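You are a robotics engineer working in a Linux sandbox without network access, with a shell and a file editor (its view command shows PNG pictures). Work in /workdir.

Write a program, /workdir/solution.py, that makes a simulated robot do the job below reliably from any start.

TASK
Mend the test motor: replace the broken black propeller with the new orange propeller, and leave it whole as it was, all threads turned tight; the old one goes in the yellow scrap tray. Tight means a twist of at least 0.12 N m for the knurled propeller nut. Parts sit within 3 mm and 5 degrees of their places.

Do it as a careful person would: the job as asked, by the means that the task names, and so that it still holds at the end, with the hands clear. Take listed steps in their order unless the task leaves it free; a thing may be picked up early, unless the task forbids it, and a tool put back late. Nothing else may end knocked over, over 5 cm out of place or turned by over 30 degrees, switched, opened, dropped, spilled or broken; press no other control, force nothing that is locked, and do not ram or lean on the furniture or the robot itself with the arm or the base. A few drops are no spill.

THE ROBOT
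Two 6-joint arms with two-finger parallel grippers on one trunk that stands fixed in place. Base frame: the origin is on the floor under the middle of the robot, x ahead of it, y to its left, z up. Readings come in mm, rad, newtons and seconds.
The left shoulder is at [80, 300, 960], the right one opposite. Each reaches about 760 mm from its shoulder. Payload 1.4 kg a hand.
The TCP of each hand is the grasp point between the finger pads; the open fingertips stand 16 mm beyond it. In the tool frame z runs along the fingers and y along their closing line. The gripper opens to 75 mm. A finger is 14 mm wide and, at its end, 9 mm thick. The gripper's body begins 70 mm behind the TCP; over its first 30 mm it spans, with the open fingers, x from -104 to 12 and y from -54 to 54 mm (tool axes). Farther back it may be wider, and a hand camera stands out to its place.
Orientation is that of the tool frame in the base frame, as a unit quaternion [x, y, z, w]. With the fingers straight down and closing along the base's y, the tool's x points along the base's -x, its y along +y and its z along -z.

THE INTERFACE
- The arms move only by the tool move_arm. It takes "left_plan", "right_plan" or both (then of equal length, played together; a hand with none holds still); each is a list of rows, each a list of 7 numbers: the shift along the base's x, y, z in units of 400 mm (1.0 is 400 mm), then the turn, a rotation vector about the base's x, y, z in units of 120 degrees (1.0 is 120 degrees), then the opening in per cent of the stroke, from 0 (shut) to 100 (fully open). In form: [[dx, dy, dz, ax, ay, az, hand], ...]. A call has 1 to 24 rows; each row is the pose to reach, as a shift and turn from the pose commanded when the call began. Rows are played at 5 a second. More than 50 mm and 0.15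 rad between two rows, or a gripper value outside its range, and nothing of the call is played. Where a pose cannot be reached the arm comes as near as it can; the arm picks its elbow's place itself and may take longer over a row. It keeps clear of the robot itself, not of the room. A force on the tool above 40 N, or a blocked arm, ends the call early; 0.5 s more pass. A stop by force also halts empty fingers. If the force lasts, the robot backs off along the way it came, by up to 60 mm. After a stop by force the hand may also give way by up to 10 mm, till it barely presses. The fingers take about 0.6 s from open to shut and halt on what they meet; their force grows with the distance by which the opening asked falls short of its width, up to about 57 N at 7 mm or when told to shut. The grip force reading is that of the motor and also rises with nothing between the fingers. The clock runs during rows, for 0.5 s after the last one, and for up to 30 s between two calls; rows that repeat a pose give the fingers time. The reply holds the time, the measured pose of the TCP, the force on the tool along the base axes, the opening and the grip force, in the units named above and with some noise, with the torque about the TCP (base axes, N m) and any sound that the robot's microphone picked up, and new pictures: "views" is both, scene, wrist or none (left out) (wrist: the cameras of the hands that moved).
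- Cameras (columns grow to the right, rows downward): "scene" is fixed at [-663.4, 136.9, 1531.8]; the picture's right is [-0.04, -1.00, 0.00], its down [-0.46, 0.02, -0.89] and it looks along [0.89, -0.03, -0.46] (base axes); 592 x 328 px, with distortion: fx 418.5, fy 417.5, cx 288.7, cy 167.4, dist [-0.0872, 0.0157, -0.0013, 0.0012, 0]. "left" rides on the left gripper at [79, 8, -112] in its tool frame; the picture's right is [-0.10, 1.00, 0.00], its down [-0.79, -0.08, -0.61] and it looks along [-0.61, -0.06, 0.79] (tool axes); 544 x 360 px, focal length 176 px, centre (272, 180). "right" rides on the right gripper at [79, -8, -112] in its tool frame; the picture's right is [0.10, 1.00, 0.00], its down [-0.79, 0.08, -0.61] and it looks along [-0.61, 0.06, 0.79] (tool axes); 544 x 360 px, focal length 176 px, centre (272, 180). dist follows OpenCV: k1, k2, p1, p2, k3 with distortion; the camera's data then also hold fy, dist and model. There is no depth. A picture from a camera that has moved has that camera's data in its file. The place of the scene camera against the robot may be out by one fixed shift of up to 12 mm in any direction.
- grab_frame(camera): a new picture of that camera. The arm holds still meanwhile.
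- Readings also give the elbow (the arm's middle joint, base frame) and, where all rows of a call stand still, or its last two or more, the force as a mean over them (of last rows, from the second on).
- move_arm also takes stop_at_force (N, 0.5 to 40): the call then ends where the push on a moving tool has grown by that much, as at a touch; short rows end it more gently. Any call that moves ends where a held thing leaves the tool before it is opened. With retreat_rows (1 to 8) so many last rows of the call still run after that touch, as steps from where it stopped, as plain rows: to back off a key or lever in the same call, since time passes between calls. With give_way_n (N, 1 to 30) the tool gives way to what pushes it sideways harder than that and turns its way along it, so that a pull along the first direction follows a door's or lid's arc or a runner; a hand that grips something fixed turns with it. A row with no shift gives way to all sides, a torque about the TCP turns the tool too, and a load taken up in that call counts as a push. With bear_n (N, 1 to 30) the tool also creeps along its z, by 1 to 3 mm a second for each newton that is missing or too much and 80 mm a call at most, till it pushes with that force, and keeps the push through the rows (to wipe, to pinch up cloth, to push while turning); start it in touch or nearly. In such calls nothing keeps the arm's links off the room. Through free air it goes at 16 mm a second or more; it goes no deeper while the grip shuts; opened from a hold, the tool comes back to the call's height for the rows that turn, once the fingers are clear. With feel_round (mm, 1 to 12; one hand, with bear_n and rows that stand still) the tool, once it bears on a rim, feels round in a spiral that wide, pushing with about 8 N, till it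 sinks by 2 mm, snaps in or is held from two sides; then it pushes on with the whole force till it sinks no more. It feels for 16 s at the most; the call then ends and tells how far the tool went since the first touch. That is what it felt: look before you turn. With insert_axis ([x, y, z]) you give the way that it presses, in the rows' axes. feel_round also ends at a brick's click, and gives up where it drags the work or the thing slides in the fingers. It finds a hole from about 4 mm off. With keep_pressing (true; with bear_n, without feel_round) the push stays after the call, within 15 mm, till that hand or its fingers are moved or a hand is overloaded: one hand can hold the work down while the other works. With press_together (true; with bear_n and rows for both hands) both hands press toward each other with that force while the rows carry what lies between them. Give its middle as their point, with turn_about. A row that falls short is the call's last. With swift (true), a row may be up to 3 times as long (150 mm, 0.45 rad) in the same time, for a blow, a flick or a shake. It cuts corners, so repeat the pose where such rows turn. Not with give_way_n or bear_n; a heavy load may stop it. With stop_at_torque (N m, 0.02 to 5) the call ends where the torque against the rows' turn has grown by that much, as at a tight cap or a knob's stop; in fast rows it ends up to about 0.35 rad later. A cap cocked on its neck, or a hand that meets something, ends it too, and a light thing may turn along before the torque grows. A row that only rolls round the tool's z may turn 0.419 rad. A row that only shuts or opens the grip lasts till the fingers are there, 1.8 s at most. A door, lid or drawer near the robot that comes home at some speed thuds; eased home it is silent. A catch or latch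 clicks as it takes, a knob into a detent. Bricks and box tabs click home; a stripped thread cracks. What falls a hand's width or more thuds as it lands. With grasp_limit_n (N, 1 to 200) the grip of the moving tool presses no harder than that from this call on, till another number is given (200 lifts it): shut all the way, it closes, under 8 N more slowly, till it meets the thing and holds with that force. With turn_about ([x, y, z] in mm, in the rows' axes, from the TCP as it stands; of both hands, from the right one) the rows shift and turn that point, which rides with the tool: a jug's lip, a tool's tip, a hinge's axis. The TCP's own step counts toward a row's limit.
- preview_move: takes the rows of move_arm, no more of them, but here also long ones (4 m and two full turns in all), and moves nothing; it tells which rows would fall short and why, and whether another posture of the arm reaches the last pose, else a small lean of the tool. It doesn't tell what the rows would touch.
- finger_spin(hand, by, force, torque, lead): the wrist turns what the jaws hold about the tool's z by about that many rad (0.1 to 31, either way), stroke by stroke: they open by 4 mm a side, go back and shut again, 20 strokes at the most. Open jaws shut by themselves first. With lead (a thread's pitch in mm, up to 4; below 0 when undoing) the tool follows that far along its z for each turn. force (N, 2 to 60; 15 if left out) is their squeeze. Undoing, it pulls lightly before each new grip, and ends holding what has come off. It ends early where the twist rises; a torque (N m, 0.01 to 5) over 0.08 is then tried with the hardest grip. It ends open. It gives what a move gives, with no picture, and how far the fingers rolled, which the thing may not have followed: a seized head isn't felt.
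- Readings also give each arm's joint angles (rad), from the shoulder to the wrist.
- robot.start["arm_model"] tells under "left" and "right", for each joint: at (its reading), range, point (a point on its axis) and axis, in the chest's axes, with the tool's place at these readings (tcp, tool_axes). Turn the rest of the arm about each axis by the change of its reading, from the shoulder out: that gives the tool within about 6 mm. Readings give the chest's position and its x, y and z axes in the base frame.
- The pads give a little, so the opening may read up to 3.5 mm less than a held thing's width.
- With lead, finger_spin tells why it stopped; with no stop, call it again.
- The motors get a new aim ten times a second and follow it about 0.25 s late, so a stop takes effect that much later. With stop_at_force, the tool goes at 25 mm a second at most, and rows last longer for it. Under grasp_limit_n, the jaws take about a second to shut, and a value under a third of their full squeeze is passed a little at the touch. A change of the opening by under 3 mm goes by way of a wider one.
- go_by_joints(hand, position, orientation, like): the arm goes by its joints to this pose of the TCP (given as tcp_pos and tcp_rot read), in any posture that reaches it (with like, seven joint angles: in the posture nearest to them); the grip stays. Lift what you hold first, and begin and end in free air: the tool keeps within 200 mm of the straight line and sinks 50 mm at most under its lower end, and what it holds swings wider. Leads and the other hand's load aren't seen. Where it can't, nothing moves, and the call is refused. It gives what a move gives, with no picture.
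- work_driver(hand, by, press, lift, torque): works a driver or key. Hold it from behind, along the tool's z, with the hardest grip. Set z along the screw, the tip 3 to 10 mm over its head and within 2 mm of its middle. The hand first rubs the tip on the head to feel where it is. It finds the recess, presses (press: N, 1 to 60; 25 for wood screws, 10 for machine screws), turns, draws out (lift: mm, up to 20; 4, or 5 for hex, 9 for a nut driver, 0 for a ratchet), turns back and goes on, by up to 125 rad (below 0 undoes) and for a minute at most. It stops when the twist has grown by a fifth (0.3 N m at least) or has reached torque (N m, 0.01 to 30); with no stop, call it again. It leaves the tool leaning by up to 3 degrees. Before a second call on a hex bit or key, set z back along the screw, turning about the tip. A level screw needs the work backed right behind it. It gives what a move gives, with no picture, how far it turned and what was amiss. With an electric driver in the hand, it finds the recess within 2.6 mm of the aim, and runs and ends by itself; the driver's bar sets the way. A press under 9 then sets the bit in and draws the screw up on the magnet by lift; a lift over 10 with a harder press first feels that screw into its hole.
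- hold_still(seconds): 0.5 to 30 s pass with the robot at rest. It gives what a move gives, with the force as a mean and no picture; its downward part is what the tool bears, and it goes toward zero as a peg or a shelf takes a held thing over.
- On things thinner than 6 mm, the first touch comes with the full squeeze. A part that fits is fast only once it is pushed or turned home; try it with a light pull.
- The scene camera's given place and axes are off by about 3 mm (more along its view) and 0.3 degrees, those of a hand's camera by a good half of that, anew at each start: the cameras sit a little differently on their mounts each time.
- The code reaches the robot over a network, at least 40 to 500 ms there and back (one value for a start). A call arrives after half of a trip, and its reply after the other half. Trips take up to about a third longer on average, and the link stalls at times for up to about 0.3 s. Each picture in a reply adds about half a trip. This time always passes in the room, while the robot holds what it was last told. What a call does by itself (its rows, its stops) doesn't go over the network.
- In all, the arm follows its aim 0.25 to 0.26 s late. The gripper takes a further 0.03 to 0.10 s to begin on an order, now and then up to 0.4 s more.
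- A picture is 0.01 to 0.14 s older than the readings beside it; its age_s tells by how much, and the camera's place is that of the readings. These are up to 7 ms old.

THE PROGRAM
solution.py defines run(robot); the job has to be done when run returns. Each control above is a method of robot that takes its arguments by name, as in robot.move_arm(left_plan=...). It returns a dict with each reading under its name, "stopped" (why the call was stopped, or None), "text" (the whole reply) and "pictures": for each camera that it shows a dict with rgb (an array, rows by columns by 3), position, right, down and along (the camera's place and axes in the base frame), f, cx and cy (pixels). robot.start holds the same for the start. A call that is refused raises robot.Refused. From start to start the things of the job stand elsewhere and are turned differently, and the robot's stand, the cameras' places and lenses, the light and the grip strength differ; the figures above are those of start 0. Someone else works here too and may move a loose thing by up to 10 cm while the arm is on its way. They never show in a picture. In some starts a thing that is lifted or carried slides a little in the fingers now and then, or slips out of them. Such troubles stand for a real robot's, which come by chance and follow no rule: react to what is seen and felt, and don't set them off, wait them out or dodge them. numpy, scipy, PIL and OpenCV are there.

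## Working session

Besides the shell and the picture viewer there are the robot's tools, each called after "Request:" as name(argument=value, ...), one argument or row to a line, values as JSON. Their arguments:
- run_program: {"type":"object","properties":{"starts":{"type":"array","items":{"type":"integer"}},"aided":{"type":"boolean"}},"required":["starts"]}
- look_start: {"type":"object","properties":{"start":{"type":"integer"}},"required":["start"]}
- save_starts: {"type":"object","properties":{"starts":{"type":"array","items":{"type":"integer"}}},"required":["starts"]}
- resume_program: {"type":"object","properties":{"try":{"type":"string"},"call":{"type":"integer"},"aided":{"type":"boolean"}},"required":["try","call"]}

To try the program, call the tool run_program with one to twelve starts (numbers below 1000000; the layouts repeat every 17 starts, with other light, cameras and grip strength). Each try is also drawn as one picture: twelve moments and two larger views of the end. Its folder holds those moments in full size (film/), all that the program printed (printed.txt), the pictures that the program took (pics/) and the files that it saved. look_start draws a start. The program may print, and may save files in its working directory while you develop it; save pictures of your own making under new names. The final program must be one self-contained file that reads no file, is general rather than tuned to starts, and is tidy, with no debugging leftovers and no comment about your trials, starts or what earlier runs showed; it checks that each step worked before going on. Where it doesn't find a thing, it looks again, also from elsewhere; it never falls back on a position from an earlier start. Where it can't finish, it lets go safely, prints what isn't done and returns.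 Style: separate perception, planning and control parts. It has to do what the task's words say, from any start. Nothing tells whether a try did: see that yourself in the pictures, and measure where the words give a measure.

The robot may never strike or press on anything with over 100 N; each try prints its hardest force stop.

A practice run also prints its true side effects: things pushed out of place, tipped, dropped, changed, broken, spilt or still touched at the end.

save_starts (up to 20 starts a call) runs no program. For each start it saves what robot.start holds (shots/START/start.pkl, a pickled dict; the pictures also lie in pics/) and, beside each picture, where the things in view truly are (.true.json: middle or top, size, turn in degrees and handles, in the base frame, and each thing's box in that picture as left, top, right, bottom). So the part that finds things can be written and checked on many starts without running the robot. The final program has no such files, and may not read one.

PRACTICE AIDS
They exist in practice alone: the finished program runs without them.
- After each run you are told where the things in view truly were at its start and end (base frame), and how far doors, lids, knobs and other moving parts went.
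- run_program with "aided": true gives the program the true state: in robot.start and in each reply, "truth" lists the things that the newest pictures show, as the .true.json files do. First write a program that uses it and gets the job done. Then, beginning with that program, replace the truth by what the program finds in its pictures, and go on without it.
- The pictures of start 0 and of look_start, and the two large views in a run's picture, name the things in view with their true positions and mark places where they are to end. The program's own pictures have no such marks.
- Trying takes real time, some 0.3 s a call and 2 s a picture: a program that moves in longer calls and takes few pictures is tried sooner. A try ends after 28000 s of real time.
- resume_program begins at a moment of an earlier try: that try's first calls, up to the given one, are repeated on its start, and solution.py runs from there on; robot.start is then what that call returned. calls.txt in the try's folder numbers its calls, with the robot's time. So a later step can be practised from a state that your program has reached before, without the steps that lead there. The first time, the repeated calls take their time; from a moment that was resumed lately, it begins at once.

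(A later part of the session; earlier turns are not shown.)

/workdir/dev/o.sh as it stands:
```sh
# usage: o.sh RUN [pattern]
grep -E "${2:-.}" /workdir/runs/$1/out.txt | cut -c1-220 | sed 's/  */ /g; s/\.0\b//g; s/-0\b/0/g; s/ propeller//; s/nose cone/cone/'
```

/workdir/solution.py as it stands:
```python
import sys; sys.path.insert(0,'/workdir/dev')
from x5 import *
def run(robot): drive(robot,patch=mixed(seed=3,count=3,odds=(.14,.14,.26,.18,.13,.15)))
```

```bash
cd /workdir; cat src/f_job.py
```

```text
# =============================================================================
# The job
# =============================================================================

class Hand:
    """The working arm's skills, and what it knows of where the parts are."""

    TRAVEL_HEIGHT = 182.0
    MOST_SEARCHES = 16

    def __init__(self, arm):
        self.arm, self.planner = arm, None
        self.places = {part: level(UP * part.seat) for part in (NUT, CONE)}
        self.held = self.hold = self.grip = None
        self.lost, self.sought, self.dim = set(), set(), set()
        self.first_views, self.searches = [], 0

    # ---- seeing

    def shapes(self, but=None):
        """The parts at their places, as things that hide others."""
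        if self.held:
            self.places[self.held] = self.arm.tool @ self.hold
        return [piece for part, place in self.places.items() if part not in (but, TRAY, *self.lost)
                for piece in placed(place, plain(part.shape))]

    def look(self):
        """Take a picture, and correct the calibration by it if the stand is in sight."""
        arm = self.arm
        view, doubt = arm.snapshot(), arm.calibration.doubt(arm.joints)
        shape = STAND + self.shapes()
        if CONE not in (self.held, *self.lost) and on_shaft(self.places[CONE]):
            shape += placed(self.places[CONE], CONE.shape)
        match = view.fit(np.eye(4), shape, doubt)
        if match.score < 0.7:
            match = best([match, view.fit(np.eye(4), shape, 4 * doubt, view.slide(np.eye(4), shape, 25), (8, 5, 3, 2))])
        view.shows_stand = match.score > 0.6 and match.count > 30
        if view.shows_stand:
            arm.calibration.add(arm.joints, view.camera, match)
            view.camera = arm.tool @ arm.mount
        return view

    def sees(self, view, part):
        """Whether a part is about where it was; its place is brought up to date."""
        place = self.places[part]
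        if on_shaft(place):
            doubt = spread(0.3, 0.3, 2, 0.01, 0.01, 0.1)
        else:
            doubt = in_own_axes(place, spread(6, 6, 3 if part.period and not lying(place) else 0.5, 0.02, 0.02, 0.1))
        match = recognise(view, part, place, doubt)
        if match.score > 0.55:
            self.places[part] = level(place[:3, 3], heading(match.pose[:, 0])) if on_shaft(place) else match.pose
        return match.score > 0.55

    def sees_seated(self, part):
        """Whether a new picture shows a part at its height on the shaft."""
        place = level(UP * part.seat, heading(self.places[part][:, 0]))
        match = recognise(self.look(), part, place, spread(0.3, 0.3, 3, 0.01, 0.01, 0.1))
        return match.score > 0.5 and match.pose[2, 3] < part.seat + 3.5

    def locate(self, views, part):
        """What some views tell of a part: its pose or None, and the places that are worth a closer look."""
        others = STAND[1:] + self.shapes(part)
        if part is NUT:
            others += placed(self.places[TRAY], TRAY.shape)
        known = self.planner.unknown < 10 if part in self.places else np.ones(GRID.shape[:2], bool)
        sure, hints = [], []
        for match in search(views, part, others, () if part in (NEW, TRAY) else self.first_views, 0.4 + 0.6 * known):
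            plausible = known[cells_of(match.pose[:3, 3])]
            if match.score > (0.65 if plausible else 0.8):
                sure.append(match)
            elif plausible:
                hints.append(match.pose[:3, 3])
        if part in self.places and part is not TRAY:
            sure += [match for match in [find_on_shaft(views, part)] if match.score > 0.5]
        return best(sure).pose, hints

    def seek(self, part, views=()):
        """Look round for a part until two pictures agree on where it is."""
        self.lost.add(part)
        self.sought.add(part)
        self.searches += 1
        last = self.places.get(part, np.eye(4))[:3, 3]
        centres = [last] * int(norm(last[:2]) > 40) + [np.zeros(3), [0, -200, 0], [0, 170, 0]]
        viewpoints = [viewpoint for centre in centres for viewpoint in self.planner.viewpoints(centre)[:4]]
        views, inspected = list(views), [centres[0]]
        while True:
            place, hints = self.locate(views, part) if len(views) > 1 else (None, [])
            if place is not None:
                break
            if hints and min(norm((hints[0] - np.array(inspected))[:, :2])) > 40 and len(inspected) < 4:
                inspected.append(hints[0])
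                viewpoints = self.planner.viewpoints(hints[0])[:3] + viewpoints
            if not viewpoints or self.searches > self.MOST_SEARCHES:
                raise Trouble(f"the {part.name} is nowhere to be seen")
            self.travel(viewpoints.pop(0))
            if not self.held and self.arm.stroke < 100:
                self.arm.open(FULL_OPENING)
            views = views[-5:] + [self.look()]
            self.has_moved(views[-1])
        self.places[part] = place = self.at_rest(part, place)
        if part is NEW and on_holder(place) and not self.planner.over_peg(place):
            self.planner.holder = level([*place[:2, 3], 0], heading(place[:, 0]))
        self.planner.chart(bare_table([view for view in views if view.shows_stand]), [(place, part.shape)], 6)
        self.lost.remove(part)
        if not part.period:
            self.watch_blades(views)

    def at_rest(self, part, place):
        """The place where a part was found, put right by how the part can rest there."""
        if on_shaft(place):
            height = np.clip(place[2, 3], NUT.seat, THREAD_TOP) if part is NUT else part.seat
            return level(UP * height, heading(place[:, 0]))
        if part is NUT and (lying(place) or self.places[NUT][2, 2] < -0.7):
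            return NUT.facing(place, self.places[NUT][:3, 2])
        if part.period and lying(place):
            return raised(place, ground(carry(place, part.middle)) - carry(place, part.points)[:, 2].min())
        if part is NEW and self.planner.over_peg(place) and tilt(place) < 0.2:
            return level([*self.planner.holder[:2, 3], HOLDER_HEIGHT], heading(place[:, 0]))
        return place

    def watch_blades(self, views):
        """See how the new propeller is turned, which is free to swing until the nut is tight."""
        if self.held is not NEW and on_shaft(self.places[NEW]):
            blades = find_on_shaft(views, NEW)
            if blades.score > 0.5:
                self.places[NEW] = level(UP * NEW.seat, heading(blades.pose[:, 0]))

    def has_moved(self, view):
        """Whether a part seems to have left its place on the table; if so it is found again.

        One that turns out to be where it was is too `dim` there to be watched in passing.
        """
        for part, place in self.places.items():
            watched = part not in (self.held, OLD, *self.lost, *self.dim) and not on_shaft(place)
            if watched and view.lacks(part, place, STAND + self.shapes(part)):
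                self.seek(part, [view])
                if norm(carry(self.places[part], part.middle) - carry(place, part.middle)) < 8:
                    self.dim.add(part)
                return True
        return False

    def holds(self, play=4.0):
        """Whether the fingers stand as far apart as the part is wide; the pads give by about 1 mm."""
        return self.held is not None and abs(self.arm.opening - self.grip.width + 1) < play

    def check_hold(self):
        if not self.holds():
            raise Trouble(f"the {self.held.name} is not between the fingers")

    def measure_hold(self):
        """See how the held part lies in the fingers."""
        view = self.look()
        self.check_hold()
        if self.held.period:
            doubt = spread(2, 0.5, 1.5, 0.015, 0.04, 0.03)
        else:
            doubt = spread(2, 0.5, 0.5, 0.015, 0.02, 0.015)
        match = view.fit(self.arm.tool @ self.hold, self.held.shape, doubt, None, (8, 5, 3, 2, 2))
        if match.score > 0.4:
            self.hold = inverse(self.arm.tool) @ match.pose
        return view

    @property
    def height(self):
        """Of the held part's underside."""
        return (self.arm.tool @ self.hold)[2, 3]

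    # ---- moving things

    def travel(self, goal):
        """Go to a pose, over the top of everything unless it is close by."""
        arm = self.arm
        if norm((goal - arm.tool)[:2, 3]) > 25 or angle_between(goal, arm.tool) > 0.3:
            if arm.tool[2, 3] < self.TRAVEL_HEIGHT - 10:
                arm.move(raised(arm.tool, self.TRAVEL_HEIGHT - arm.tool[2, 3]))
            arm.swing(arm.posture(raised(goal, max(0, self.TRAVEL_HEIGHT - goal[2, 3]))))
        if norm((goal - arm.tool)[:3, 3]) > 5:
            arm.move(goal)

    def home_in(self, part, grip, certain):
        """Go down toward a grip, watching the part. Gives the corrected pose, or None if something has moved.

        Unless its place is `certain`, the part is looked for anew if it cannot be made out on the way.
        """
        first, tool = self.places[part], grip.tool
        for height in (45, 18):
            self.travel(hover(tool, height))
            self.arm.open(grip.opening)
            view = self.look()
            if self.has_moved(view):
                return None
            if not self.sees(view, part) and not certain:
                self.seek(part, [view])
                return None
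            place = self.places[part]
            if norm((place - first)[:3, 3]) > 12:
                return None
            axis = 0 if part.period else 2
            turned = wrap(heading(place[:, axis]) - heading(first[:, axis])) if abs(first[2, axis]) < 0.7 else 0
            tool = level(carry(place, part.middle), turned) @ pose(-carry(first, part.middle)) @ grip.tool
        return tool

    def approach(self, part, grip, certain, higher=0.0):
        """Bring the open fingers to a grip, or a little `higher`. Tells whether they are there."""
        arm = self.arm
        with suppress(Stopped):
            tool = self.home_in(part, grip, certain)
            if tool is None:
                return False
            tool = raised(tool, higher)
            arm.move(raised(tool, 3), 6)
            arm.settle(tool, PAD, *((0.8, 1.2) if grip.square else (2, 2)))
            if norm(carry(arm.tool, PAD) - carry(tool, PAD)) < 4:
                return True
        self.planner.failed.append(grip.tool)
        arm.move(hover(arm.tool, 45), 6, free=False)
        arm.regain()
        return False

    def take_hold(self, part, grip):
        """Shut the fingers on a part."""
        self.arm.shut(part.squeeze)
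        place = self.places[part]
        if grip.square:
            place = level(place[:3, 3], heading(-self.arm.tool[:, 0] if part is NUT else place[:, 0]))
        self.held, self.grip, self.hold = part, grip, held_at(self.arm.tool, part, place)
        self.hold[1, 3] *= not grip.square

    def lift(self):
        """Draw the held part straight up and clear of what it stood on."""
        start, before = self.arm.tool, self.height
        rise = max(SHAFT_TOP + 15 - before, 12) if on_shaft(start @ self.hold) else 22
        self.arm.move(raised(start, rise), 3, free=False)
        if self.height < before + rise - 10:
            self.let_go()
            raise Trouble("a part does not come off")
        self.arm.move(hover(start, max(rise + 5, 45)), 10)
        view = self.measure_hold()
        if on_shaft(start @ self.hold):
            self.watch_blades([view, view])

    def shove(self, part, grip, certain):
        """Slide a part out of a place where it cannot be gripped, and see where it has got to."""
        arm = self.arm
        if self.approach(part, grip, certain):
            self.planner.failed.append(grip.tool)
            self.lost.add(part)
            tool = arm.tool
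            if grip.width:
                tool = raised(tool, -5)
                arm.move(tool, 2, free=False)
                arm.shut(8)
            arm.move(pose(grip.shift) @ tool, 4, free=False)
            arm.open(grip.opening)
            arm.move(hover(arm.tool, 45), 8, free=False)
            self.places[part] = pose(grip.shift) @ self.places[part]
            self.seek(part, [self.look()])

    def make_room(self, part):
        """Move the nut and the cone if they crowd a part on the table. Tells whether they did."""
        near = [other for other in (NUT, CONE) if other is not part and not on_shaft(self.places[other])
                and gap(carry(self.places[other], other.points), self.places[part], part.shape) < 40]
        for other in near:
            self.pick_up(other, insist=False)
            self.put_down(berth=50)
        return bool(near)

    def pick_up(self, part, insist=True):
        """Grip and lift a part, shoving it about first if need be and, to `insist`, moving others too."""
        higher, former, failures = 0.0, None, len(self.planner.failed)
        for _ in range(10):
            place = self.places[part]
            middle = carry(place, part.middle)
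            certain, former = on_shaft(place) or (former is not None and norm(middle - former) < 6), middle
            loose = not on_shaft(place) and not on_holder(place)
            grip = self.planner.grip(part, place)
            shove = None
            if loose and (grip is None or len(self.planner.failed) >= failures + 2):
                shove = self.planner.shove(part, place)
            if shove:
                self.shove(part, shove, certain)
                higher, failures = 0.0, len(self.planner.failed)
            elif grip is None:
                if not (loose and insist and self.make_room(part)):
                    break
            elif self.approach(part, grip, certain, higher):
                self.take_hold(part, grip)
                if self.holds(2.2):
                    self.lift()
                    return
                higher += 1.5 if self.arm.opening > grip.width else -1.0
                self.held = None
                self.arm.open(grip.opening)
                if not on_shaft(place):
                    self.planner.failed.append(grip.tool)
        self.lost.add(part)
        raise Trouble(f"the {part.name} cannot be got hold of")

    def let_go(self):
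        if self.held:
            self.places[self.held], self.held = self.arm.tool @ self.hold, None
        self.arm.relax()
        self.arm.open(self.grip.opening)

    def put_down(self, berth=25):
        """Set the held part on a free spot of the table, `berth` away from the job's other things."""
        part = self.held
        for _ in range(3):
            place = self.planner.spot(part, self.hold, self.grip.opening, berth)
            if place is None:
                raise Trouble(f"there is no room for the {part.name}")
            self.travel(hover(place @ inverse(self.hold), 35))
            if not self.has_moved(self.measure_hold()):
                break
        tool = place @ inverse(self.hold)
< truncated lines 319-347 >
...sed(place, SHAFT_TOP + 20 - place[2, 3]) @ inverse(self.hold))
            self.measure_hold()
            self.arm.move(raised(place, 3) @ inverse(self.hold), 6)
        if not self.measure_hold().shows_stand:
            raise Trouble("the motor is not in sight")
        tool = place @ inverse(self.hold)
        self.arm.settle(tool, self.hold[:3, 3], along=1.8)
        return tool

    def push_down(self, tool, height):
        """From a pose over the shaft, aim the held part's underside at a height."""
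        self.arm.move(raised(tool, height - (tool @ self.hold)[2, 3]), 2, free=False)
        self.check_hold()

    def thread_on(self, yaw, rim):
        """Lower the held part until its hole is well past a rim on the shaft. Gives the pose it started from."""
        for offset in ((0, 0), (0, 0), (1.2, 0), (-1.2, 0), (0, 1.2), (0, -1.2), (0, 0), (2.4, 0), (-2.4, 0),
                       (1.2, 1.2), (-1.2, -1.2), (1.2, -1.2), (-1.2, 1.2)):
            tool = self.aim_at_shaft(level(UP * (rim + 4), yaw) @ pose([*offset, 0]))
            self.push_down(tool, rim - 7)
            if self.height < rim - 3:
                self.push_down(tool, rim - 14)
                if self.height < rim - 7:
                    return tool
            elif not self.held.period:
                self.hold = self.hold @ pose(UP * (rim - self.height))
            self.arm.move(raised(tool, rim + 7 - (tool @ self.hold)[2, 3]), 3, free=False)
        raise Trouble(f"the {self.held.name} does not go onto the shaft")

    def regrip_nut(self, yaw, squeeze=NUT.squeeze):
        """Take hold of the nut on the shaft with the hand at a yaw. Gives the tool's pose."""
        arm = self.arm
        tool = grasp(UP * (self.places[NUT][2, 3] + NUT.hold), yaw)
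        if norm((tool - arm.tool)[:3, 3]) > 10:
            self.travel(raised(tool, 25))
            arm.open(NUT.width + 19)
            self.look()
            arm.move(raised(tool, 3), 6)
        else:
            now = self.planner.yaw() + wrap(heading(-arm.tool[:, 0]) - self.planner.yaw())
            arm.screw(grasp(tool[:3, 3], now), yaw - now, 0)
        self.look()
        arm.settle(tool, PAD, across=1.2, along=1.5)
        self.grip = Grip(tool, NUT.width + 19, NUT.width, True)
        arm.shut(squeeze)
        self.held, self.hold = NUT, inverse(arm.tool) @ level(UP * self.places[NUT][2, 3], yaw)
        self.check_hold()
        return tool

    def release_nut(self, height):
        self.let_go()
        self.places[NUT] = level(UP * height)

    def recover(self):
        """After a mishap, get the hand empty and clear, and find the part that it held."""
        arm, part = self.arm, self.held
        if self.holds():
            if self.height < SHAFT_TOP + 15:
                self.lift()
            self.put_down()
        elif part:
            self.let_go()
            self.lost.add(part)
        if arm.tool[2, 3] < self.TRAVEL_HEIGHT:
            arm.move(hover(arm.tool, 40), 5, free=False)
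        arm.regain()
        while self.lost:
            self.seek(next(iter(self.lost)))

    def withdraw(self):
        """Lower what may still be held until it rests, and take the open hand up and well clear."""
        arm = self.arm
        if self.holds():
            points = np.r_[carry(arm.tool @ self.hold, self.held.points), carry(arm.tool, hand_points(self.grip.width))]
            with suppress(Trouble):
                arm.move(raised(arm.tool, -points[:, 2].min()), 4, free=False, stop_at_force=12)
        if self.held:
            self.let_go()
        if arm.tool[2, 3] < self.TRAVEL_HEIGHT:
            arm.move(raised(arm.tool, self.TRAVEL_HEIGHT + 15 - arm.tool[2, 3]), 10, free=False)
        arm.open(FULL_OPENING)
        rest = arm.calibration.trunk @ pose([-50, 0, 110]) @ arm.chain.pose(arm.chain.home)
        arm.swing(arm.posture(rest))


class Job:
    """The steps of the job. Each can be begun again from wherever a mishap has left the parts."""

    ATTEMPTS = 6
    TIGHT = 0.22

    def __init__(self, robot):
        self.arms = [Arm(robot, side) for side in ("left", "right")]
        self.hand, self.nut_tight, self.old_laid = None, False, False

    def steps(self):
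        return [("find the motor, the tray and the new propeller", self.survey),
                ("take off the nose cone", self.take_off_cone),
                ("take off the nut", self.take_off_nut),
                ("put the old propeller in the tray", self.scrap_old),
                ("fit the new propeller", self.fit_new),
                ("put the nut on and tighten it", self.fit_nut),
                ("put the nose cone back", self.fit_cone)]

    def attempt(self, step):
        """Carry out a step, beginning again after a mishap. Tells whether it is done."""
        for mishaps in range(self.ATTEMPTS):
            try:
                if mishaps and self.hand and self.hand.planner:
                    self.hand.recover()
                step()
                return True
            except Trouble as trouble:
                print(f"Mishap: {trouble}.")
        return False

    def finish(self):
        """Set down what may still be held and take the hand away."""
        for step in (self.hand.recover, self.hand.withdraw) if self.hand else ():
            try:
                step()
            except Trouble as trouble:
                print(f"Mishap: {trouble}.")

    def find_motor(self):
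        """Look over the table with both hands. Gives the stand's pose in the base frame."""
        rests = [raised(arm.chain.pose(arm.chain.home), 60) for arm in self.arms]
        for arm, rest in zip(self.arms, rests):
            arm.calibration = Calibration(arm.chain, arm.mount)
            arm.swing(arm.posture(rest))
        for inward, distance in ((0.52, 350), (0.15, 350), (0.8, 350), (0.52, 260)):
            for arm, rest, sign in zip(self.arms, rests, (-1, 1)):
                place = np.r_[arm.shoulder[:2], 1010] + turn(UP * sign * inward) @ [distance, 0, 0]
                arm.swing(arm.posture(arm.leaned(grasp(place, sign * inward), 0.44)))
                match = find_stand(arm.snapshot())
                arm.swing(arm.posture(rest))
                if match.score > 0.7:
                    return match.pose
        raise Trouble("the motor is nowhere to be seen")

    def survey(self):
        stand = self.find_motor()
        arm = min(self.arms, key=lambda arm: norm(arm.shoulder - stand[:3, 3]))
        idle = self.arms[arm is self.arms[0]]
        idle.swing(idle.posture(idle.aside))
        outward = arm.outward(stand[:3, 3])
        arm.swing(arm.posture(arm.leaned(grasp(stand[:3, 3] + UP * 250 - 70 * outward, heading(outward)), 0.3)))
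        view = arm.snapshot()
        match = find_stand(view)
        if match.score < 0.7:
            raise Trouble("the motor is not where it was seen")
        arm.calibration = Calibration(arm.chain, arm.mount, match.pose)
        arm.calibration.add(arm.joints, view.camera, match)
        hand = self.hand = Hand(arm)
        sights = [(view, arm.joints)]
        for side in (-1.2, 1.2, 0):
            arm.swing(arm.posture(grasp(UP * 192, heading(arm.outward(np.zeros(3))) + side)))
            sights.append((hand.look(), arm.joints))
        for view, joints in sights:
            view.camera = arm.calibration.tool(joints) @ arm.mount
        views = [view for view, _ in sights]
        old = find_on_shaft(views, OLD)
        if old.score < 0.5:
            raise Trouble("the old propeller is not on the motor")
        hand.places[OLD] = level(UP * OLD.seat, heading(old.pose[:, 0]))
        hand.first_views = [view.without(STAND[1:] + hand.shapes()) for view in views]
        hand.planner = Planner(arm, hand.places)
        hand.seek(NEW, views)
        hand.seek(TRAY, views)
        things = [(np.eye(4), STAND)] + [(hand.places[part], part.shape) for part in (OLD, NEW, TRAY)]
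        hand.planner.chart(bare_table(views), things, 35)

    def take_off_cone(self):
        if on_shaft(self.hand.places[CONE]):
            self.hand.pick_up(CONE)
            self.hand.put_down()

    def take_off_nut(self):
        hand, arm = self.hand, self.hand.arm
        if not on_shaft(hand.places[NUT]):
            return
        rise, self.nut_tight = THREAD_PITCH * STROKE / np.pi, False
        for stroke in range(24):
            tool = hand.regrip_nut(hand.planner.yaw() - STROKE, NUT.squeeze if stroke else 60)
            height = hand.places[NUT][2, 3]
            if stroke or height < THREAD_TOP - 2:
                height += rise
                arm.screw(tool, 2 * STROKE, rise, free=False)
            before = hand.height
            arm.move(raised(arm.tool, 6), 3, free=False)
            if hand.height > before + 2.5:
                hand.lift()
                hand.put_down()
                return
            hand.release_nut(height)
        raise Trouble("the nut does not come off")

    def scrap_old(self):
        """Lay the old propeller in the tray. If it has fallen in, it is laid down properly once more."""
        hand, arm = self.hand, self.hand.arm
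        if in_tray(hand.places[OLD], hand.places[TRAY]):
            if self.old_laid or hand.planner.grip(OLD, hand.places[OLD]) is None:
                return
            self.old_laid = True
        hand.pick_up(OLD)
        opening = hand.grip.width + 15
        for height in (80, 45):
            tool = hand.planner.over_tray(hand.hold, opening)
            if tool is None:
                raise Trouble("the tray is out of reach")
            hand.travel(raised(tool, height))
            view = hand.measure_hold()
            if not hand.sees(view, TRAY):
                hand.seek(TRAY, [view])
        tool = hand.planner.over_tray(hand.hold, opening)
        hand.travel(raised(tool, 40))
        arm.move(raised(tool, 10), 10)
        arm.move(tool, 3, free=False)
        hand.check_hold()
        hand.grip, self.old_laid = hand.grip._replace(opening=opening), True
        hand.let_go()
        arm.move(hover(tool, 70), 12)
        place = hand.places[OLD]
        hand.places[OLD] = level([*place[:2, 3], TRAY_FLOOR], heading(place[:, 0]))
        view = hand.look()
        hand.sees(view, TRAY)
        if not hand.sees(view, OLD):
            hand.seek(OLD, [view])
        if not in_tray(hand.places[OLD], hand.places[TRAY]):
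            raise Trouble("the old propeller is not in the tray")

    def lay_out(self):
        """Move a fallen nut or cone that could not be gripped with a propeller on the shaft."""
        hand = self.hand
        for part in (NUT, CONE):
            if hand.planner.ahead(part).grip(part, hand.places[part]) is None:
                hand.pick_up(part)
                hand.put_down()

    def uncover(self, part):
        """Strip the shaft again if a part has fallen where the blades keep the hand from it."""
        hand, place = self.hand, self.hand.places[part]
        if on_shaft(hand.places[NEW]) and 10 < norm(place[:2, 3]) < 150 and hand.planner.grip(part, place) is None:
            self.take_off_nut()
            hand.pick_up(NEW)
            hand.put_down()

    def fit_new(self):
        hand = self.hand
        if not (on_shaft(hand.places[NEW]) and hand.sees_seated(NEW)):
            self.lay_out()
            hand.fetch(NEW)
            yaw = hand.planner.mounting_yaw(NEW, hand.hold, heading(hand.planner.blades[:, 0]) + np.array([0, np.pi]))
            hand.push_down(hand.thread_on(yaw, SHAFT_TOP), NEW.seat - 5)
            hand.let_go()
            hand.places[NEW] = level(UP * NEW.seat, yaw)
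            hand.arm.move(raised(hand.arm.tool, 40), 10)
            if not hand.sees_seated(NEW):
                raise Trouble("the new propeller is not on its seat")

    def fit_nut(self):
        hand = self.hand
        if not on_shaft(hand.places[NUT]):
            self.uncover(NUT)
            if not on_shaft(hand.places[NEW]):
                self.fit_new()
            hand.fetch(NUT)
            hand.thread_on(hand.planner.yaw() + STROKE, SHAFT_TOP)
            hand.release_nut(THREAD_TOP)
            if NUT in hand.sought and hand.sees_seated(NUT):
                self.reject_nut()
        if not self.tighten_nut():
            self.reject_nut()
        hand.arm.move(raised(hand.arm.tool, 30), 10)
        if hand.places[NUT][2, 3] > NUT.seat + 3:
            self.take_off_nut()
            raise Trouble("the nut bound before it was down")
        if not hand.sees_seated(NUT):
            raise Trouble("the nut is not down on the propeller")
        self.nut_tight = True

    def reject_nut(self):
        """A nut that is upside down slides over the thread. Set it aside, to be turned over."""
        hand = self.hand
        hand.places[NUT] = level(UP * NUT.seat)
        hand.regrip_nut(hand.planner.yaw())
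        hand.lift()
        hand.put_down()
        hand.places[NUT] = NUT.facing(hand.places[NUT], -UP)
        raise Trouble("the nut's thread does not catch")

    def tighten_nut(self):
        """Turn the nut down. Tells whether the twist was twice read `TIGHT` over that of free turning."""
        hand, arm = self.hand, self.hand.arm
        twists = [0.04]
        for _ in range(20):
            tool = hand.regrip_nut(hand.planner.yaw() + STROKE)
            height, idle = hand.places[NUT][2, 3], np.median(twists[:12])
            count = 3 if height > NUT.seat + 2 else 14
            for _ in range(count):
                drop = THREAD_PITCH * STROKE / np.pi / count
                tool = arm.screw(tool, -2 * STROKE / count, -drop, free=False, load=arm.torques(-3 * UP))
                height = max(height - drop, NUT.seat)
                twists.append(arm.twist)
                if sum(twist > idle + self.TIGHT for twist in twists[-5:]) >= 2:
                    hand.release_nut(height)
                    return True
            hand.release_nut(height)
        return False

    def fit_cone(self):
        hand, arm = self.hand, self.hand.arm
        self.uncover(CONE)
        if not self.nut_tight:
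            self.fit_nut()
        hand.fetch(CONE)
        yaw = hand.planner.mounting_yaw(CONE, hand.hold, np.radians(np.arange(-180, 180, 15)), 0.0)
        arm.heard("snap")
        tool = hand.thread_on(yaw, NUT_TOP)
        for depth in (8, 13, 19, 26):
            hand.push_down(tool, CONE.seat - depth)
            if arm.heard("snap"):
                break
        else:
            raise Trouble("the nose cone does not snap home")
        hand.let_go()
        hand.places[CONE] = level(UP * CONE.seat, yaw)
        arm.move(raised(arm.tool, 45), 10)
        if not hand.sees_seated(CONE):
            raise Trouble("the nose cone is not on its seat")


def run(robot):
    job = Job(robot)
    steps = job.steps()
    while steps and job.attempt(steps[0][1]):
        steps.pop(0)
    job.finish()
    for name, _ in steps:
        print(f"Not done: {name}.")
    if not steps:
        print("The motor is mended.")
```

```bash
cd /workdir; sed -n 315,350p src/f_job.py; sh dev/o.sh 049_start67 "." | awk '$1>=715' | head -80
```

```text
            self.travel(hover(place @ inverse(self.hold), 35))
            if not self.has_moved(self.measure_hold()):
                break
        tool = place @ inverse(self.hold)
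        tool = raised(tool, max(0, -carry(tool, hand_points(self.grip.width))[:, 2].min()))
        self.travel(hover(tool, 22))
        self.arm.move(raised(tool, 6), 6)
        self.arm.move(raised(tool, -4), 2, free=False)
        self.check_hold()
        self.let_go()
        self.arm.move(tool @ pose(-22 * UP), 8)
        self.arm.move(raised(tool @ pose(-35 * UP), 10))
        if tilt(place) <= 0.3:
            self.places[part] = level([*self.places[part][:2, 3], 0], heading(self.places[part][:, 0]))
        view = self.look()
        if tilt(place) > 0.3 or not self.sees(view, part):
            self.seek(part, [view])

    def fetch(self, part):
        """Pick a part up squarely, by way of the table if the first grip cannot be square."""
        for _ in range(4):
            self.pick_up(part)
            if self.grip.square:
                return
            self.put_down()
        raise Trouble(f"the {part.name} cannot be gripped squarely")

    # ---- work on the shaft

    def aim_at_shaft(self, place):
        """Hold the part at a place just over the shaft. Gives the tool's pose."""
        if self.height > place[2, 3] + 9 or norm(self.arm.tool[:2, 3]) > 20:
            self.travel(raised(place, SHAFT_TOP + 20 - place[2, 3]) @ inverse(self.hold))
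            self.measure_hold()
            self.arm.move(raised(place, 3) @ inverse(self.hold), 6)
        if not self.measure_hold().shows_stand:
Mishap: slip.
Mishap: slip.
Mishap: slip.
Mishap: the arm was stopped (stopped in row 2 (right hand): the held thing left the tool; the commanded pose is now the measured one).
Mishap: the cone cannot be got hold of.
Mishap: the cone cannot be got hold of.
 717 1568 took cone [6.5 -156.9 30] y90 t0.7 askew op 33
 720 1574 hold [-9.5 0.1 8.2] d [-1 0.2 0.2 0.5 0.1 0] at [6.9 -166 66.2] y179 t109.4 TRUE [7 -146 37] y161 t108
 720 1574 spot cone [-16.3 -155.9 22.2] y179 t108.9
 724 1611 hold [-9.5 0.2 8.3] d [0.1 0.1 0 0.3 0 0] at [-17.1 -157 55.6] y179 t109.2 TRUE [-17 -136 28] y161 t108
 736 1629 FOUND cone [-16.8 -154.9 20.7] y179 t108.4 TRUE [-17 -134 -6] y160 t109 1 2 views 1.00
 740 1640 sees cone [-17 -155.3 20.6] y179 t108.7 TRUE [-17 -134 -6] y160 t109
 743 1643 (no stand)
 743 1643 sees cone [-17.2 -155 20.6] y179 t109 TRUE [-17 -134 -6] y160 t109
 746 1648 took cone [-18.1 -145.8 27.8] y89 t0.7 askew op 32.7
 749 1653 hold [-8.7 0.5 7.3] d [0.5 0 0.5 0.1 0.4 0] at [-18.5 -154.4 64.2] y179 t109 TRUE [-18 -133 37] y160 t106
 749 1653 spot cone [-16.4 -155.9 22.2] y179 t108.9
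 751 1685 hold [-8.6 0.4 7.3] d [0.2 0 0.1 0.1 0.3 0] at [-17.4 -154.5 58.7] y178 t108.8 TRUE [-17 -133 32] y160 t106
Mishap: the cone is nowhere to be seen.
Mishap: the cone is nowhere to be seen.
Mishap: the cone is nowhere to be seen.
Mishap: the cone is nowhere to be seen.
Mishap: the cone is nowhere to be seen.
Mishap: the cone is nowhere to be seen.
 767 1710 FAILED
Mishap: the cone is nowhere to be seen.
 770 1715 END
```

```bash
cd /workdir; cat src/d_planning.py
```

```text
# =============================================================================
# Planning
# =============================================================================

# A way to take hold of a part. With a `square` grip it can go straight onto the shaft.
# A grip with a `shift` only serves to move the part along the table; with no `width` it merely pushes.
Grip = namedtuple("Grip", "tool opening width square shift", defaults=(False, None))

PAD = np.array([0.0, 0.0, 10.0])
STROKE = 1.6


def hover(tool, height):
    """A pose on the way to or from a grip: straight above it at first, then back along the fingers."""
    return raised(tool, min(height, 22)) @ pose(-UP * max(height - 22, 0))


def pinch(point, line, pitch):
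    """The tool's pose for closing the pads along a line through a point, swung about it from the steepest."""
    fingers = unit(line * line[2] - UP)
    return pose(point, np.c_[np.cross(line, fingers), line, fingers] @ turn([0, pitch, 0])) @ pose(-PAD)


def held_at(tool, part, place):
    """A part's pose in the tool's frame. A propeller fits either way up, so its top is taken to face the wrist."""
    return part.facing(inverse(tool) @ place, -UP) if part.period else inverse(tool) @ place


def as_held(part, hold):
    """The pose in which a held part meets the table when the fingers point straight down."""
    return part.resting(FINGERS_DOWN @ hold[:3, :3])


def settled(part, place):
    """Where a part comes to rest when it is let go of on the table."""
    return level([*carry(place, part.middle)[:2], 0], heading(place[:, 0])) if tilt(place) < part.rights else place


def by_faces(hold):
    """Whether the fingers are on a part's top and underside."""
    return abs(hold[1, 2]) > 0.7


def on_shaft(place):
    return norm(place[:2, 3]) < 4 and place[2, 3] > 90


def lying(place):
    return tilt(place) > 0.75


def on_holder(place):
    return abs(place[2, 3] - HOLDER_HEIGHT) < 9 and tilt(place) < 0.15


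def in_tray(place, tray):
    points = carry(inverse(tray) @ place, OLD.points)
    return (np.abs(points) < [126, 50, 45]).all() and points[:, 2].mean() < 25


class Planner:
    """Chooses grips, viewpoints and places to set things down, for one arm."""

    def __init__(self, arm, places):
        self.arm, self.places = arm, places
        self.blades, self.holder, self.reserved, self.failed = places[OLD], None, [], []
        self.table = self.known = np.zeros(GRID.shape[:2], bool)
        self.room = self.unknown = self.margin = np.zeros(GRID.shape[:2])

    def chart(self, table, things, shadow):
        """Add bare table to the map, and some of the job's things with the `shadow` that they cast on it.

        For each cell, `room` is how deep it lies in the bare table, `unknown` how deep in what is
        neither that nor the job's, and `margin` how far from the table's edge and other people's things.
        """
        self.table = self.table | table
        self.known = np.any([self.known, table, *(footprint(*thing, len(GRID)) < shadow for thing in things)], axis=0)
        self.room, self.unknown = depth_in(self.table), depth_in(~self.known)
        self.margin = depth_in(self.unknown < 8)

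    def overhang(self, tool, opening):
        """How far the hand reaches over what is not known; its high parts are allowed some way."""
        hand = carry(tool, hand_points(opening))
        return (self.unknown[cells_of(hand)] - 0.35 * np.maximum(hand[:, 2] - 110, 0)).max(initial=0)

    def risk(self, tool, opening):
        """A cost for how likely the hand is to touch other people's things."""
        hand, overhang = carry(tool, hand_points(opening)), self.overhang(tool, opening)
        among = self.unknown[cells_of(hand[hand[:, 2] < 50])].max(initial=0)
        return 0.4 * overhang + 0.6 * max(0, overhang - 25) + 4 * among

    def yaw(self, place=(0, 0, 0)):
        """The heading of the arm's plane through a place."""
        return heading(self.arm.outward(place))

    def over_peg(self, place):
        """Whether a place is in line with the peg of the new propeller's holder."""
        return self.holder is not None and norm((place - self.holder)[:2, 3]) < 9

    def obstacles(self, but):
        things = [(np.eye(4), [BASE] + STAND[2:]), (self.arm.calibration.trunk, ROBOT_FRONT)] + self.reserved
        if self.holder is not None:
            things.append((self.holder, HOLDER))
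        return things + [(place, TRAY_WALLS if part is TRAY else part.shape)
                         for part, place in self.places.items() if part is not but]

    def ahead(self, part):
        """The planner for the time when a part is fitted: for the nut and the cone, a propeller is on the shaft."""
        later = copy(self)
        later.reserved = [] if part.period else [(self.blades, NEW.shape)]
        return later

    def clearance(self, tool, opening, part):
        """How near the hand comes to anything but `part` on its way to a pose."""
        hand = hand_points(opening)
        points = np.concatenate([carry(hover(tool, height), hand) for height in (0, 15, 35, 60, 90, 120)])
        return min(gap(points, place, shape) for place, shape in self.obstacles(part))

    def reach(self, tool, point):
        """The pose leaned about a point of the tool until it is in easy reach, and a cost; or None."""
        joints = self.arm.solve(hover(tool, 40), margin=0.05)
        if joints is None:
            return None, np.inf
        axes = self.arm.calibration.tool(joints)[:3, :3]
        leaned = pose(carry(tool, point) - axes @ point, axes)
        cost = 60 * angle_between(tool, leaned) + 12 * max(0, 1.1 - joints[2]) + abs(joints[5]) ** 2
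        return leaned, cost

    # ---- grips

    def grips(self, part, place):
        """Grips on a part, before reach and clearance are looked at, each with a cost."""
        upright = tilt(place) < (0.07 if part.period else 0.3)
        frame = level(place[:3, 3], heading(place[:, 0])) if upright else place
        body = carry(frame, UP * min(part.hold - PAD[2], part.middle[2] if lying(place) else np.inf))
        if part.period and lying(place):
            spans = [] if self.topple(part, place) else [(frame[:3, 2], part.thickness)]
        elif part.period:
            spans = [] if on_holder(place) else [(frame[:3, 1], part.width)]
        elif upright or tilt(place) > np.pi - 0.3:
            spans = [(turn(UP * (self.yaw(body) + yaw))[:, 1], part.width) for yaw in np.arange(0, np.pi, np.pi / 12)]
        else:
            spans = [(unit(np.cross(UP, frame[:3, 2])), part.width)]
            if lying(place) and part is NUT:
                spans.append((frame[:3, 2], part.thickness))
        pitches = [0] if on_shaft(place) else [0, -0.25, -0.45, 0.3, 0.6, 0.8]
        for (line, width), sign, pitch, play in product(spans, (1, -1), pitches, (19, 10)):
            square = upright and not pitch
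            cost = 19 - play + 40 * (not square) + 20 * abs(pitch)
            yield Grip(pinch(body, sign * line, pitch), width + play, width, square), cost
        if part.period and not lying(place) and not on_shaft(place):
            for side, station, sign, pitch in product((0, np.pi), (48, 34, 66), (1, -1), (0, -0.25, 0.25, 0.5)):
                blade = frame @ level(0, side) @ pose([station, 0, BLADE_HEIGHT], turn([BLADE_PITCH, 0, 0]))
                if blade[2, 3] > 13:
                    cost = 30 + abs(station - 48) + 25 * abs(pitch)
                    yield Grip(pinch(blade[:3, 3], sign * blade[:3, 1], pitch), 42, 19.5), cost

    def shoves(self, part, place):
        """Ways to slide a part to where it has more room, each with a cost.

        A propeller is pinched by a blade and dragged; the nut or the cone is pushed with the shut fingers.
        """
        points, middle, things = carry(place, part.points), carry(place, part.middle), self.obstacles(part)
        for yaw, length in product(np.radians(np.arange(0, 360, 30)), (35, 70)):
            way = turn(UP * (heading(place[:, 0]) + yaw))[:, 0]
            swept = np.concatenate([points + share * length * way for share in (0.1, 0.25, 0.5, 0.75, 1)])
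            if (any(gap(swept, *thing) < min(gap(points, *thing), 3) - 2 for thing in things)
                    or self.margin[cells_of(middle + length * way)] < 40):
                continue
            cost = 2 * (70 - min(70, *(gap(middle + length * way, *thing) for thing in things)))
            if part.period:
                across = unit(np.cross(UP, place[:3, 0]))
                starts = [(carry(place, [station, 0, BLADE_HEIGHT]), turn(UP * skew) @ across, 36 + 24 * abs(skew), 15)
                          for station, skew in product((-82, -62, 62, 82), (0, -0.9, 0.9))
                          if station > part.points[:, 0].min() + 8]
            else:
                behind = middle - way * (((middle - points) @ way).max() + 12)
                starts = [(behind, line, 0, 0) for line in (way, np.cross(UP, way))]
            for (point, line, opening, width), sign, pitch in product(starts, (1, -1), (0, -0.3, 0.3, 0.6)):
                tool = pinch(np.r_[point[:2], max(point[2] - 4, FINGERTIP - PAD[2])], sign * line, pitch)
                shift = way * (length + 8 * (not width))
                yield Grip(tool, opening, width, False, shift), cost + 20 * abs(pitch) + 3 * opening

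    def topples(self, part, place):
        """Ways to tip over a propeller that stands on edge: one open finger sweeps over the top of its hub."""
        hub, axis, points = carry(place, part.middle), unit(place[:3, 2] * [1, 1, 0]), carry(place, part.points)
        for way, sign, pitch in product((axis, -axis), (1, -1), (0, -0.3, 0.3)):
            room = min(gap(points + 20 * way, *thing) for thing in self.obstacles(part))
            if room > 0 and self.margin[cells_of(hub + 30 * way)] > 55:
                tool = pinch(hub + 10 * way + 7 * UP, sign * axis, pitch)
                yield Grip(tool, 42, 0, False, 30 * way + 8 * UP), 20 * abs(pitch) - 10 * min(room, 10)

    def choose(self, part, place, options):
        """The best of some grips, brought into reach and clear of the ground; or None."""
        floor = min(carry(place, part.points)[:, 2].min(), 5) if not on_shaft(place) else place[2, 3]
        chosen, least = None, np.inf
        for grip, cost in sorted(options, key=lambda option: option[1]):
            tool, strain = self.reach(grip.tool, PAD) if cost < least else (None, np.inf)
            if cost + strain >= least:
                continue
            hand = carry(tool, hand_points(grip.opening))
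            lift = max(0, (np.maximum(floor, ground(hand)) + 1 - hand[:, 2]).max())
            tool, skew = raised(tool, lift), norm(np.cross(tool[:3, 1], grip.tool[:3, 1]))
            square = grip.square and angle_between(tool, grip.tool) < 0.02
            jaws = carry(tool, np.linspace([0, -grip.opening / 2, FINGERTIP], [0, grip.opening / 2, FINGERTIP], 15))
            clearance = min(self.clearance(tool, grip.opening, part), gap(jaws, self.places[TRAY], TRAY_WALLS))
            if grip.shift is not None:
                ends = [pose(share * grip.shift) @ tool for share in (0.5, 1)]
                clearance = min(clearance, *(self.clearance(end, grip.opening, part) for end in ends))
                strain += self.reach(ends[-1], PAD)[1] + 0.5 * self.risk(ends[-1], grip.opening)
            cost += (strain + 4 * lift + 30 * (square != grip.square) + 600 * max(0, skew - 0.13)
                     + 3 * max(0, 12 - clearance) + self.risk(tool, grip.opening)
                     + 70 * sum(norm((tool - failed)[:3, 3]) < 8 and angle_between(tool, failed) < 0.2
                                for failed in self.failed))
            if lying(place) and grip.shift is None and not part.period:
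                rest = self.righted(part, held_at(tool, part, place), grip.opening)
                cost += 150 * max(0, tilt(rest) - part.rights + 0.4)
            if cost < least and clearance > 0 and lift < 5:
                chosen, least = grip._replace(tool=tool, square=square), cost
        return chosen

    def grip(self, part, place):
        return self.choose(part, place, self.grips(part, place))

    def topple(self, part, place):
        return self.choose(part, place, self.topples(part, place)) if part.period and lying(place) else None

    def shove(self, part, place):
        return self.topple(part, place) or self.choose(part, place, self.shoves(part, place))

    # ---- places

    def righted(self, part, hold, opening):
        """The most upright pose in which a part held at `hold` can be set on the table."""
        fingers, hand = hold[2, :3], hand_points(opening)
        if by_faces(hold):
            on_edge = part.resting(turn([-np.sign(fingers[1]) * part.topple, 0, 0]))
            return on_edge if part.period else as_held(part, hold)
        for angle in np.arange(0, np.arccos(np.clip(-fingers[2], -1, 1)) + 0.04, 0.04):
            rest = part.resting(turn(angle * unit(np.cross(UP, fingers))))
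            if carry(rest @ inverse(hold), hand[hand[:, 2] < -10])[:, 2].min() > 3:
                break
        return rest

    def handy(self, part, place, overhang):
        """Whether a part at a place can be gripped squarely or, if it lies on its side, be righted."""
        if part.period and lying(place):
            return self.topple(part, place) is not None
        later = self.ahead(part)
        grip = later.grip(part, place)
        if (grip is None or later.clearance(grip.tool, grip.opening, part) < 10
                or self.overhang(grip.tool, grip.opening) > overhang):
            return False
        if tilt(place) < part.rights:
            return grip.square
        return tilt(self.righted(part, held_at(grip.tool, part, place), grip.opening)) < part.rights - 0.05

    def spot(self, part, hold, opening, berth):
        """Where and how to set down a part that the hand holds at `hold`, or None.

        A part that cannot be righted from this grip is laid on its side, to be taken the other way round.
        """
        rest = self.righted(part, hold, opening)
        if tilt(rest) >= part.rights:
            rest = part.resting(turn(unit(np.cross(UP, rest[:3, 2])) * (max(part.topple, tilt(rest)) - tilt(rest)))
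                                @ rest[:3, :3])
        for axes in (rest, as_held(part, hold)):
            free = []
            for room, overhang in ((berth, 15), (10, 25)):
                for place in islice(self.free_places(part, hold, opening, axes, room, overhang), 60):
                    if self.handy(part, settled(part, place), overhang + 5):
                        return place
                    free.append(place)
            if free:
                return free[0]
        return None

    def free_places(self, part, hold, opening, rest, berth, overhang):
        """The places on the bare table where the hand can leave a part at `rest`, the best first."""
        rises = tilt(rest) < part.rights
        cells = GRID[::6, ::6][(self.room[::6, ::6] > 25) & (norm(GRID[::6, ::6]) < 230)]
        away, options = cells - self.arm.shoulder[:2], []
        for yaw in np.radians(np.arange(0, 360, 15)):
            outline = cells_of(cells[:, None] + carry(level(0, yaw) @ rest, part.points[::3])[:, :2])
            room, margin = self.room[outline].min(1), self.margin[outline].min(1)
            wrist = np.abs(wrap(heading(np.cross(level(0, yaw)[:3, :3] @ (rest @ inverse(hold))[:3, 1], UP))
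                                - heading(away.T)))
            strain = 5 * wrist ** 2 if rises else 60 * np.abs(wrist - np.pi / 2)
            costs = (0.4 * norm(cells) - np.minimum(room, 50) - 0.7 * np.minimum(margin, 100)
                     + np.maximum(np.abs(norm(away) - 340) - 60, 0) + strain)
            fit = (room > 10) & (wrist < (np.pi if tilt(rest) > 0.1 else 2))
            options += [(cost, *cell, yaw) for cost, cell in zip(costs[fit], cells[fit])]
        for _, x, y, yaw in sorted(options):
            place = level([x, y, 0], yaw) @ rest
            tool = place @ inverse(hold)
            if (self.overhang(tool, opening) < overhang
                    and min(gap(carry(place, part.points), *thing) for thing in self.obstacles(part)) > berth
                    and self.arm.solve(hover(tool, 40), lean=0, margin=0.05) is not None
                    and self.clearance(tool, opening, part) > 12):
                yield place

    def over_tray(self, hold, opening):
        """The tool's pose for leaving the old propeller in the tray, as low as may be; or None."""
        chosen, least = None, np.inf
        rolls = (-OLD.topple, OLD.topple) if by_faces(hold) else (0, -0.3, 0.3, -0.55, 0.55)
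        for along, yaw, roll in product((-20, 0, 20), (0, np.pi), rolls):
            place = self.places[TRAY] @ level([along, 0, 0], yaw) @ pose([-11, 0, 0], turn([roll, 0, 0]))
            tool, cost = self.reach(place @ inverse(hold), hold[:3, 3])
            cost = 0.3 * cost + 20 * abs(roll) + 0.1 * abs(along)
            if cost >= least:
                continue
            points = np.r_[carry(tool @ hold, OLD.points), carry(tool, hand_points(opening))]
            tool = raised(tool, TRAY_FLOOR + 2 - points[:, 2].min())
            while cost + (tool @ hold)[2, 3] < min(least, 100):
                if self.clearance(tool, opening, OLD) > 6:
                    chosen, least = tool, cost + (tool @ hold)[2, 3]
                tool = raised(tool, 3)
        return chosen

    def mounting_yaw(self, part, hold, yaws, former=None):
        """Of the yaws that a held part may have on the shaft, one that is easy for the arm and near its `former`."""
        def cost(yaw):
            strain = self.reach(level(UP * part.seat, yaw) @ inverse(hold), PAD)[1]
            return strain if former is None else strain + 6 * abs(wrap(yaw - former))
        return min(yaws, key=cost)

    def viewpoints(self, place):
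        """Poses from which the hand's camera sees all round a place, the nearest first."""
        outward, poses = self.arm.outward(place), []
        for back, side in ((0, -1.2), (0, 1.2), (0, 0), (100, 0), (100, 1.4), (100, -1.4)):
            point = np.r_[place[:2], 190 + 0.2 * back] - back * outward
            if 200 < norm((point - self.arm.shoulder)[:2]) < 520:
                poses.append(grasp(point, heading(outward) + side))
        return poses
```

```bash
cd /workdir; for s in 59 68; do echo == $s; sh dev/o.sh 049_start$s "DROP|Mishap|FOUND|shove|spot|FAILED|Error|Trace|DONE|mended" | tail -40; done; cat dev/o.sh dev/build.sh
```

```text
== 59
 15 36 FOUND orange [104.2 44.6 21.9] y78 t2.1 TRUE [101 44 25.5] y-102 t0 1 4 views 1.00
 15 36 FOUND scrap tray [49.1 208 1.9] y1 t2.1 1 4 views 0.99
 28 69 spot cone [8 -136 0.4] y-120 t0
 171 361 spot nut [-40 -184 0] y-30 t0
 200 425 DROP black [20.3 207.5 145.2] y0 t30
Mishap: slip.
 214 447 FOUND black [25.5 224.8 25.9] y166 t84 TRUE [34 237 7.5] y175 t84 1 2 views 0.69
 231 481 shove black [75.1 227.5 45.7] y163 t36.5[-21.6 -27.5 0]
 254 556 FOUND black [26.9 225.8 4.5] y4 t2.2 TRUE [36 226 3.5] y-175 t0 1 2 views 0.97
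 324 699 FOUND orange [104.2 44.6 26] y110 t0 TRUE [106 52 25.5] y-70 t0 1 2 views 0.96
 339 734 spot orange [44 -196 0] y-150 t0
 396 833 FOUND nut [-94 -177.9 10.1] y1 t4.2 TRUE [-93 -180 0] y120 t0 1 2 views 0.79
 418 872 shove nut [-111.9 -159.4 23] y-146 t0[23.8 -35.8 0]
 435 916 FOUND nut [-74.3 -208.6 0.9] y0 t0.6 TRUE [-74 -209 0] y106 t0 1 2 views 0.97
Mishap: the arm was stopped (stopped in row 10 (right hand): the held thing left the tool; the commanded pose is now the measured one).
 459 965 FOUND nut [-73 -208.8 0.4] y-1 t0.7 TRUE [-73 -208 0] y111 t0 1 2 views 1.00
 473 990 DROP nut [-73.3 -207.8 4.9] y8 t0.1
Mishap: slip.
 486 1016 FOUND nut [-73.4 -208.8 0.9] y-3 t1.1 TRUE [-73 -208 0] y111 t0 1 2 views 1.00
 711 1412 DROP cone [10.6 -135.8 15.9] y-121 t0.2
Mishap: slip.
 723 1434 FOUND cone [12.1 -134.2 -1.7] y-7 t0.7 TRUE [12 -134 0] y150 t0 1 2 views 1.00
Mishap: the cone does not snap home.
 756 1500 spot cone [32 -136 0.4] y15 t0
== 68
 15 38 FOUND orange [138.6 -125.3 28.3] y97 t2.6 TRUE [139.3 -126.6 25.5] y-83 t0 1 4 views 1.00
 15 38 FOUND scrap tray [50.7 207.4 1.3] y0 t1.2 1 4 views 0.99
 27 70 spot cone [104 80 0.4] y30 t0
 32 79 DROP cone [104.4 80.1 10.6] y30 t0.1
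Mishap: slip.
 37 87 spot cone [104 80 0.4] y30 t0
 175 371 spot nut [128 20 0] y-90 t0
 203 429 DROP black [61.3 208.1 85.5] y-180 t1.3
Mishap: slip.
 216 455 FOUND black [60.6 206.9 3.6] y-176 t3.3 TRUE [48.1 206.5 3.5] y4 t0 1 2 views 0.87
 255 536 spot orange [-100 -112 0] y90 t0
 256 541 DROP orange [140.9 -122.6 130.2] y96 t5.9
Mishap: slip.
 267 558 FOUND orange [199.4 -109.7 2.6] y95 t4.4 TRUE [200.1 -111 0.5] y-85 t0 1 2 views 0.95
 302 616 shove orange [193.8 -26.4 19.4] y95 t17.2[-20 28.8 0]
 322 658 FOUND orange [170.7 -89.6 0.1] y94 t0.1 TRUE [170.4 -89.8 0.5] y-86 t0 1 2 views 0.89
 322 658 shove orange [165.4 -7.8 18.1] y94 t0[-4.5 69.9 0]
 349 728 FOUND nut [128 21.4 -2.4] y2 t1.2 TRUE [127.3 21.2 0] y-196 t0 3 4 views 0.84
 349 728 FOUND orange [166.1 -31.7 1] y93 t2 TRUE [166.2 -30.4 0.5] y-87 t0 4 2 views 0.96
# usage: o.sh RUN [pattern]
grep -E "${2:-.}" /workdir/runs/$1/out.txt | cut -c1-220 | sed 's/  */ /g; s/\.0\b//g; s/-0\b/0/g; s/ propeller//; s/nose cone/cone/'
# usage: build.sh final|dev
cd /workdir
if [ "$1" = final ]; then cat src/[a-z]_*.py > solution.py; else printf "import sys; sys.path.insert(0,'/workdir/dev')\nfrom main import run\n" > solution.py; fi
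wc -l solution.py
```

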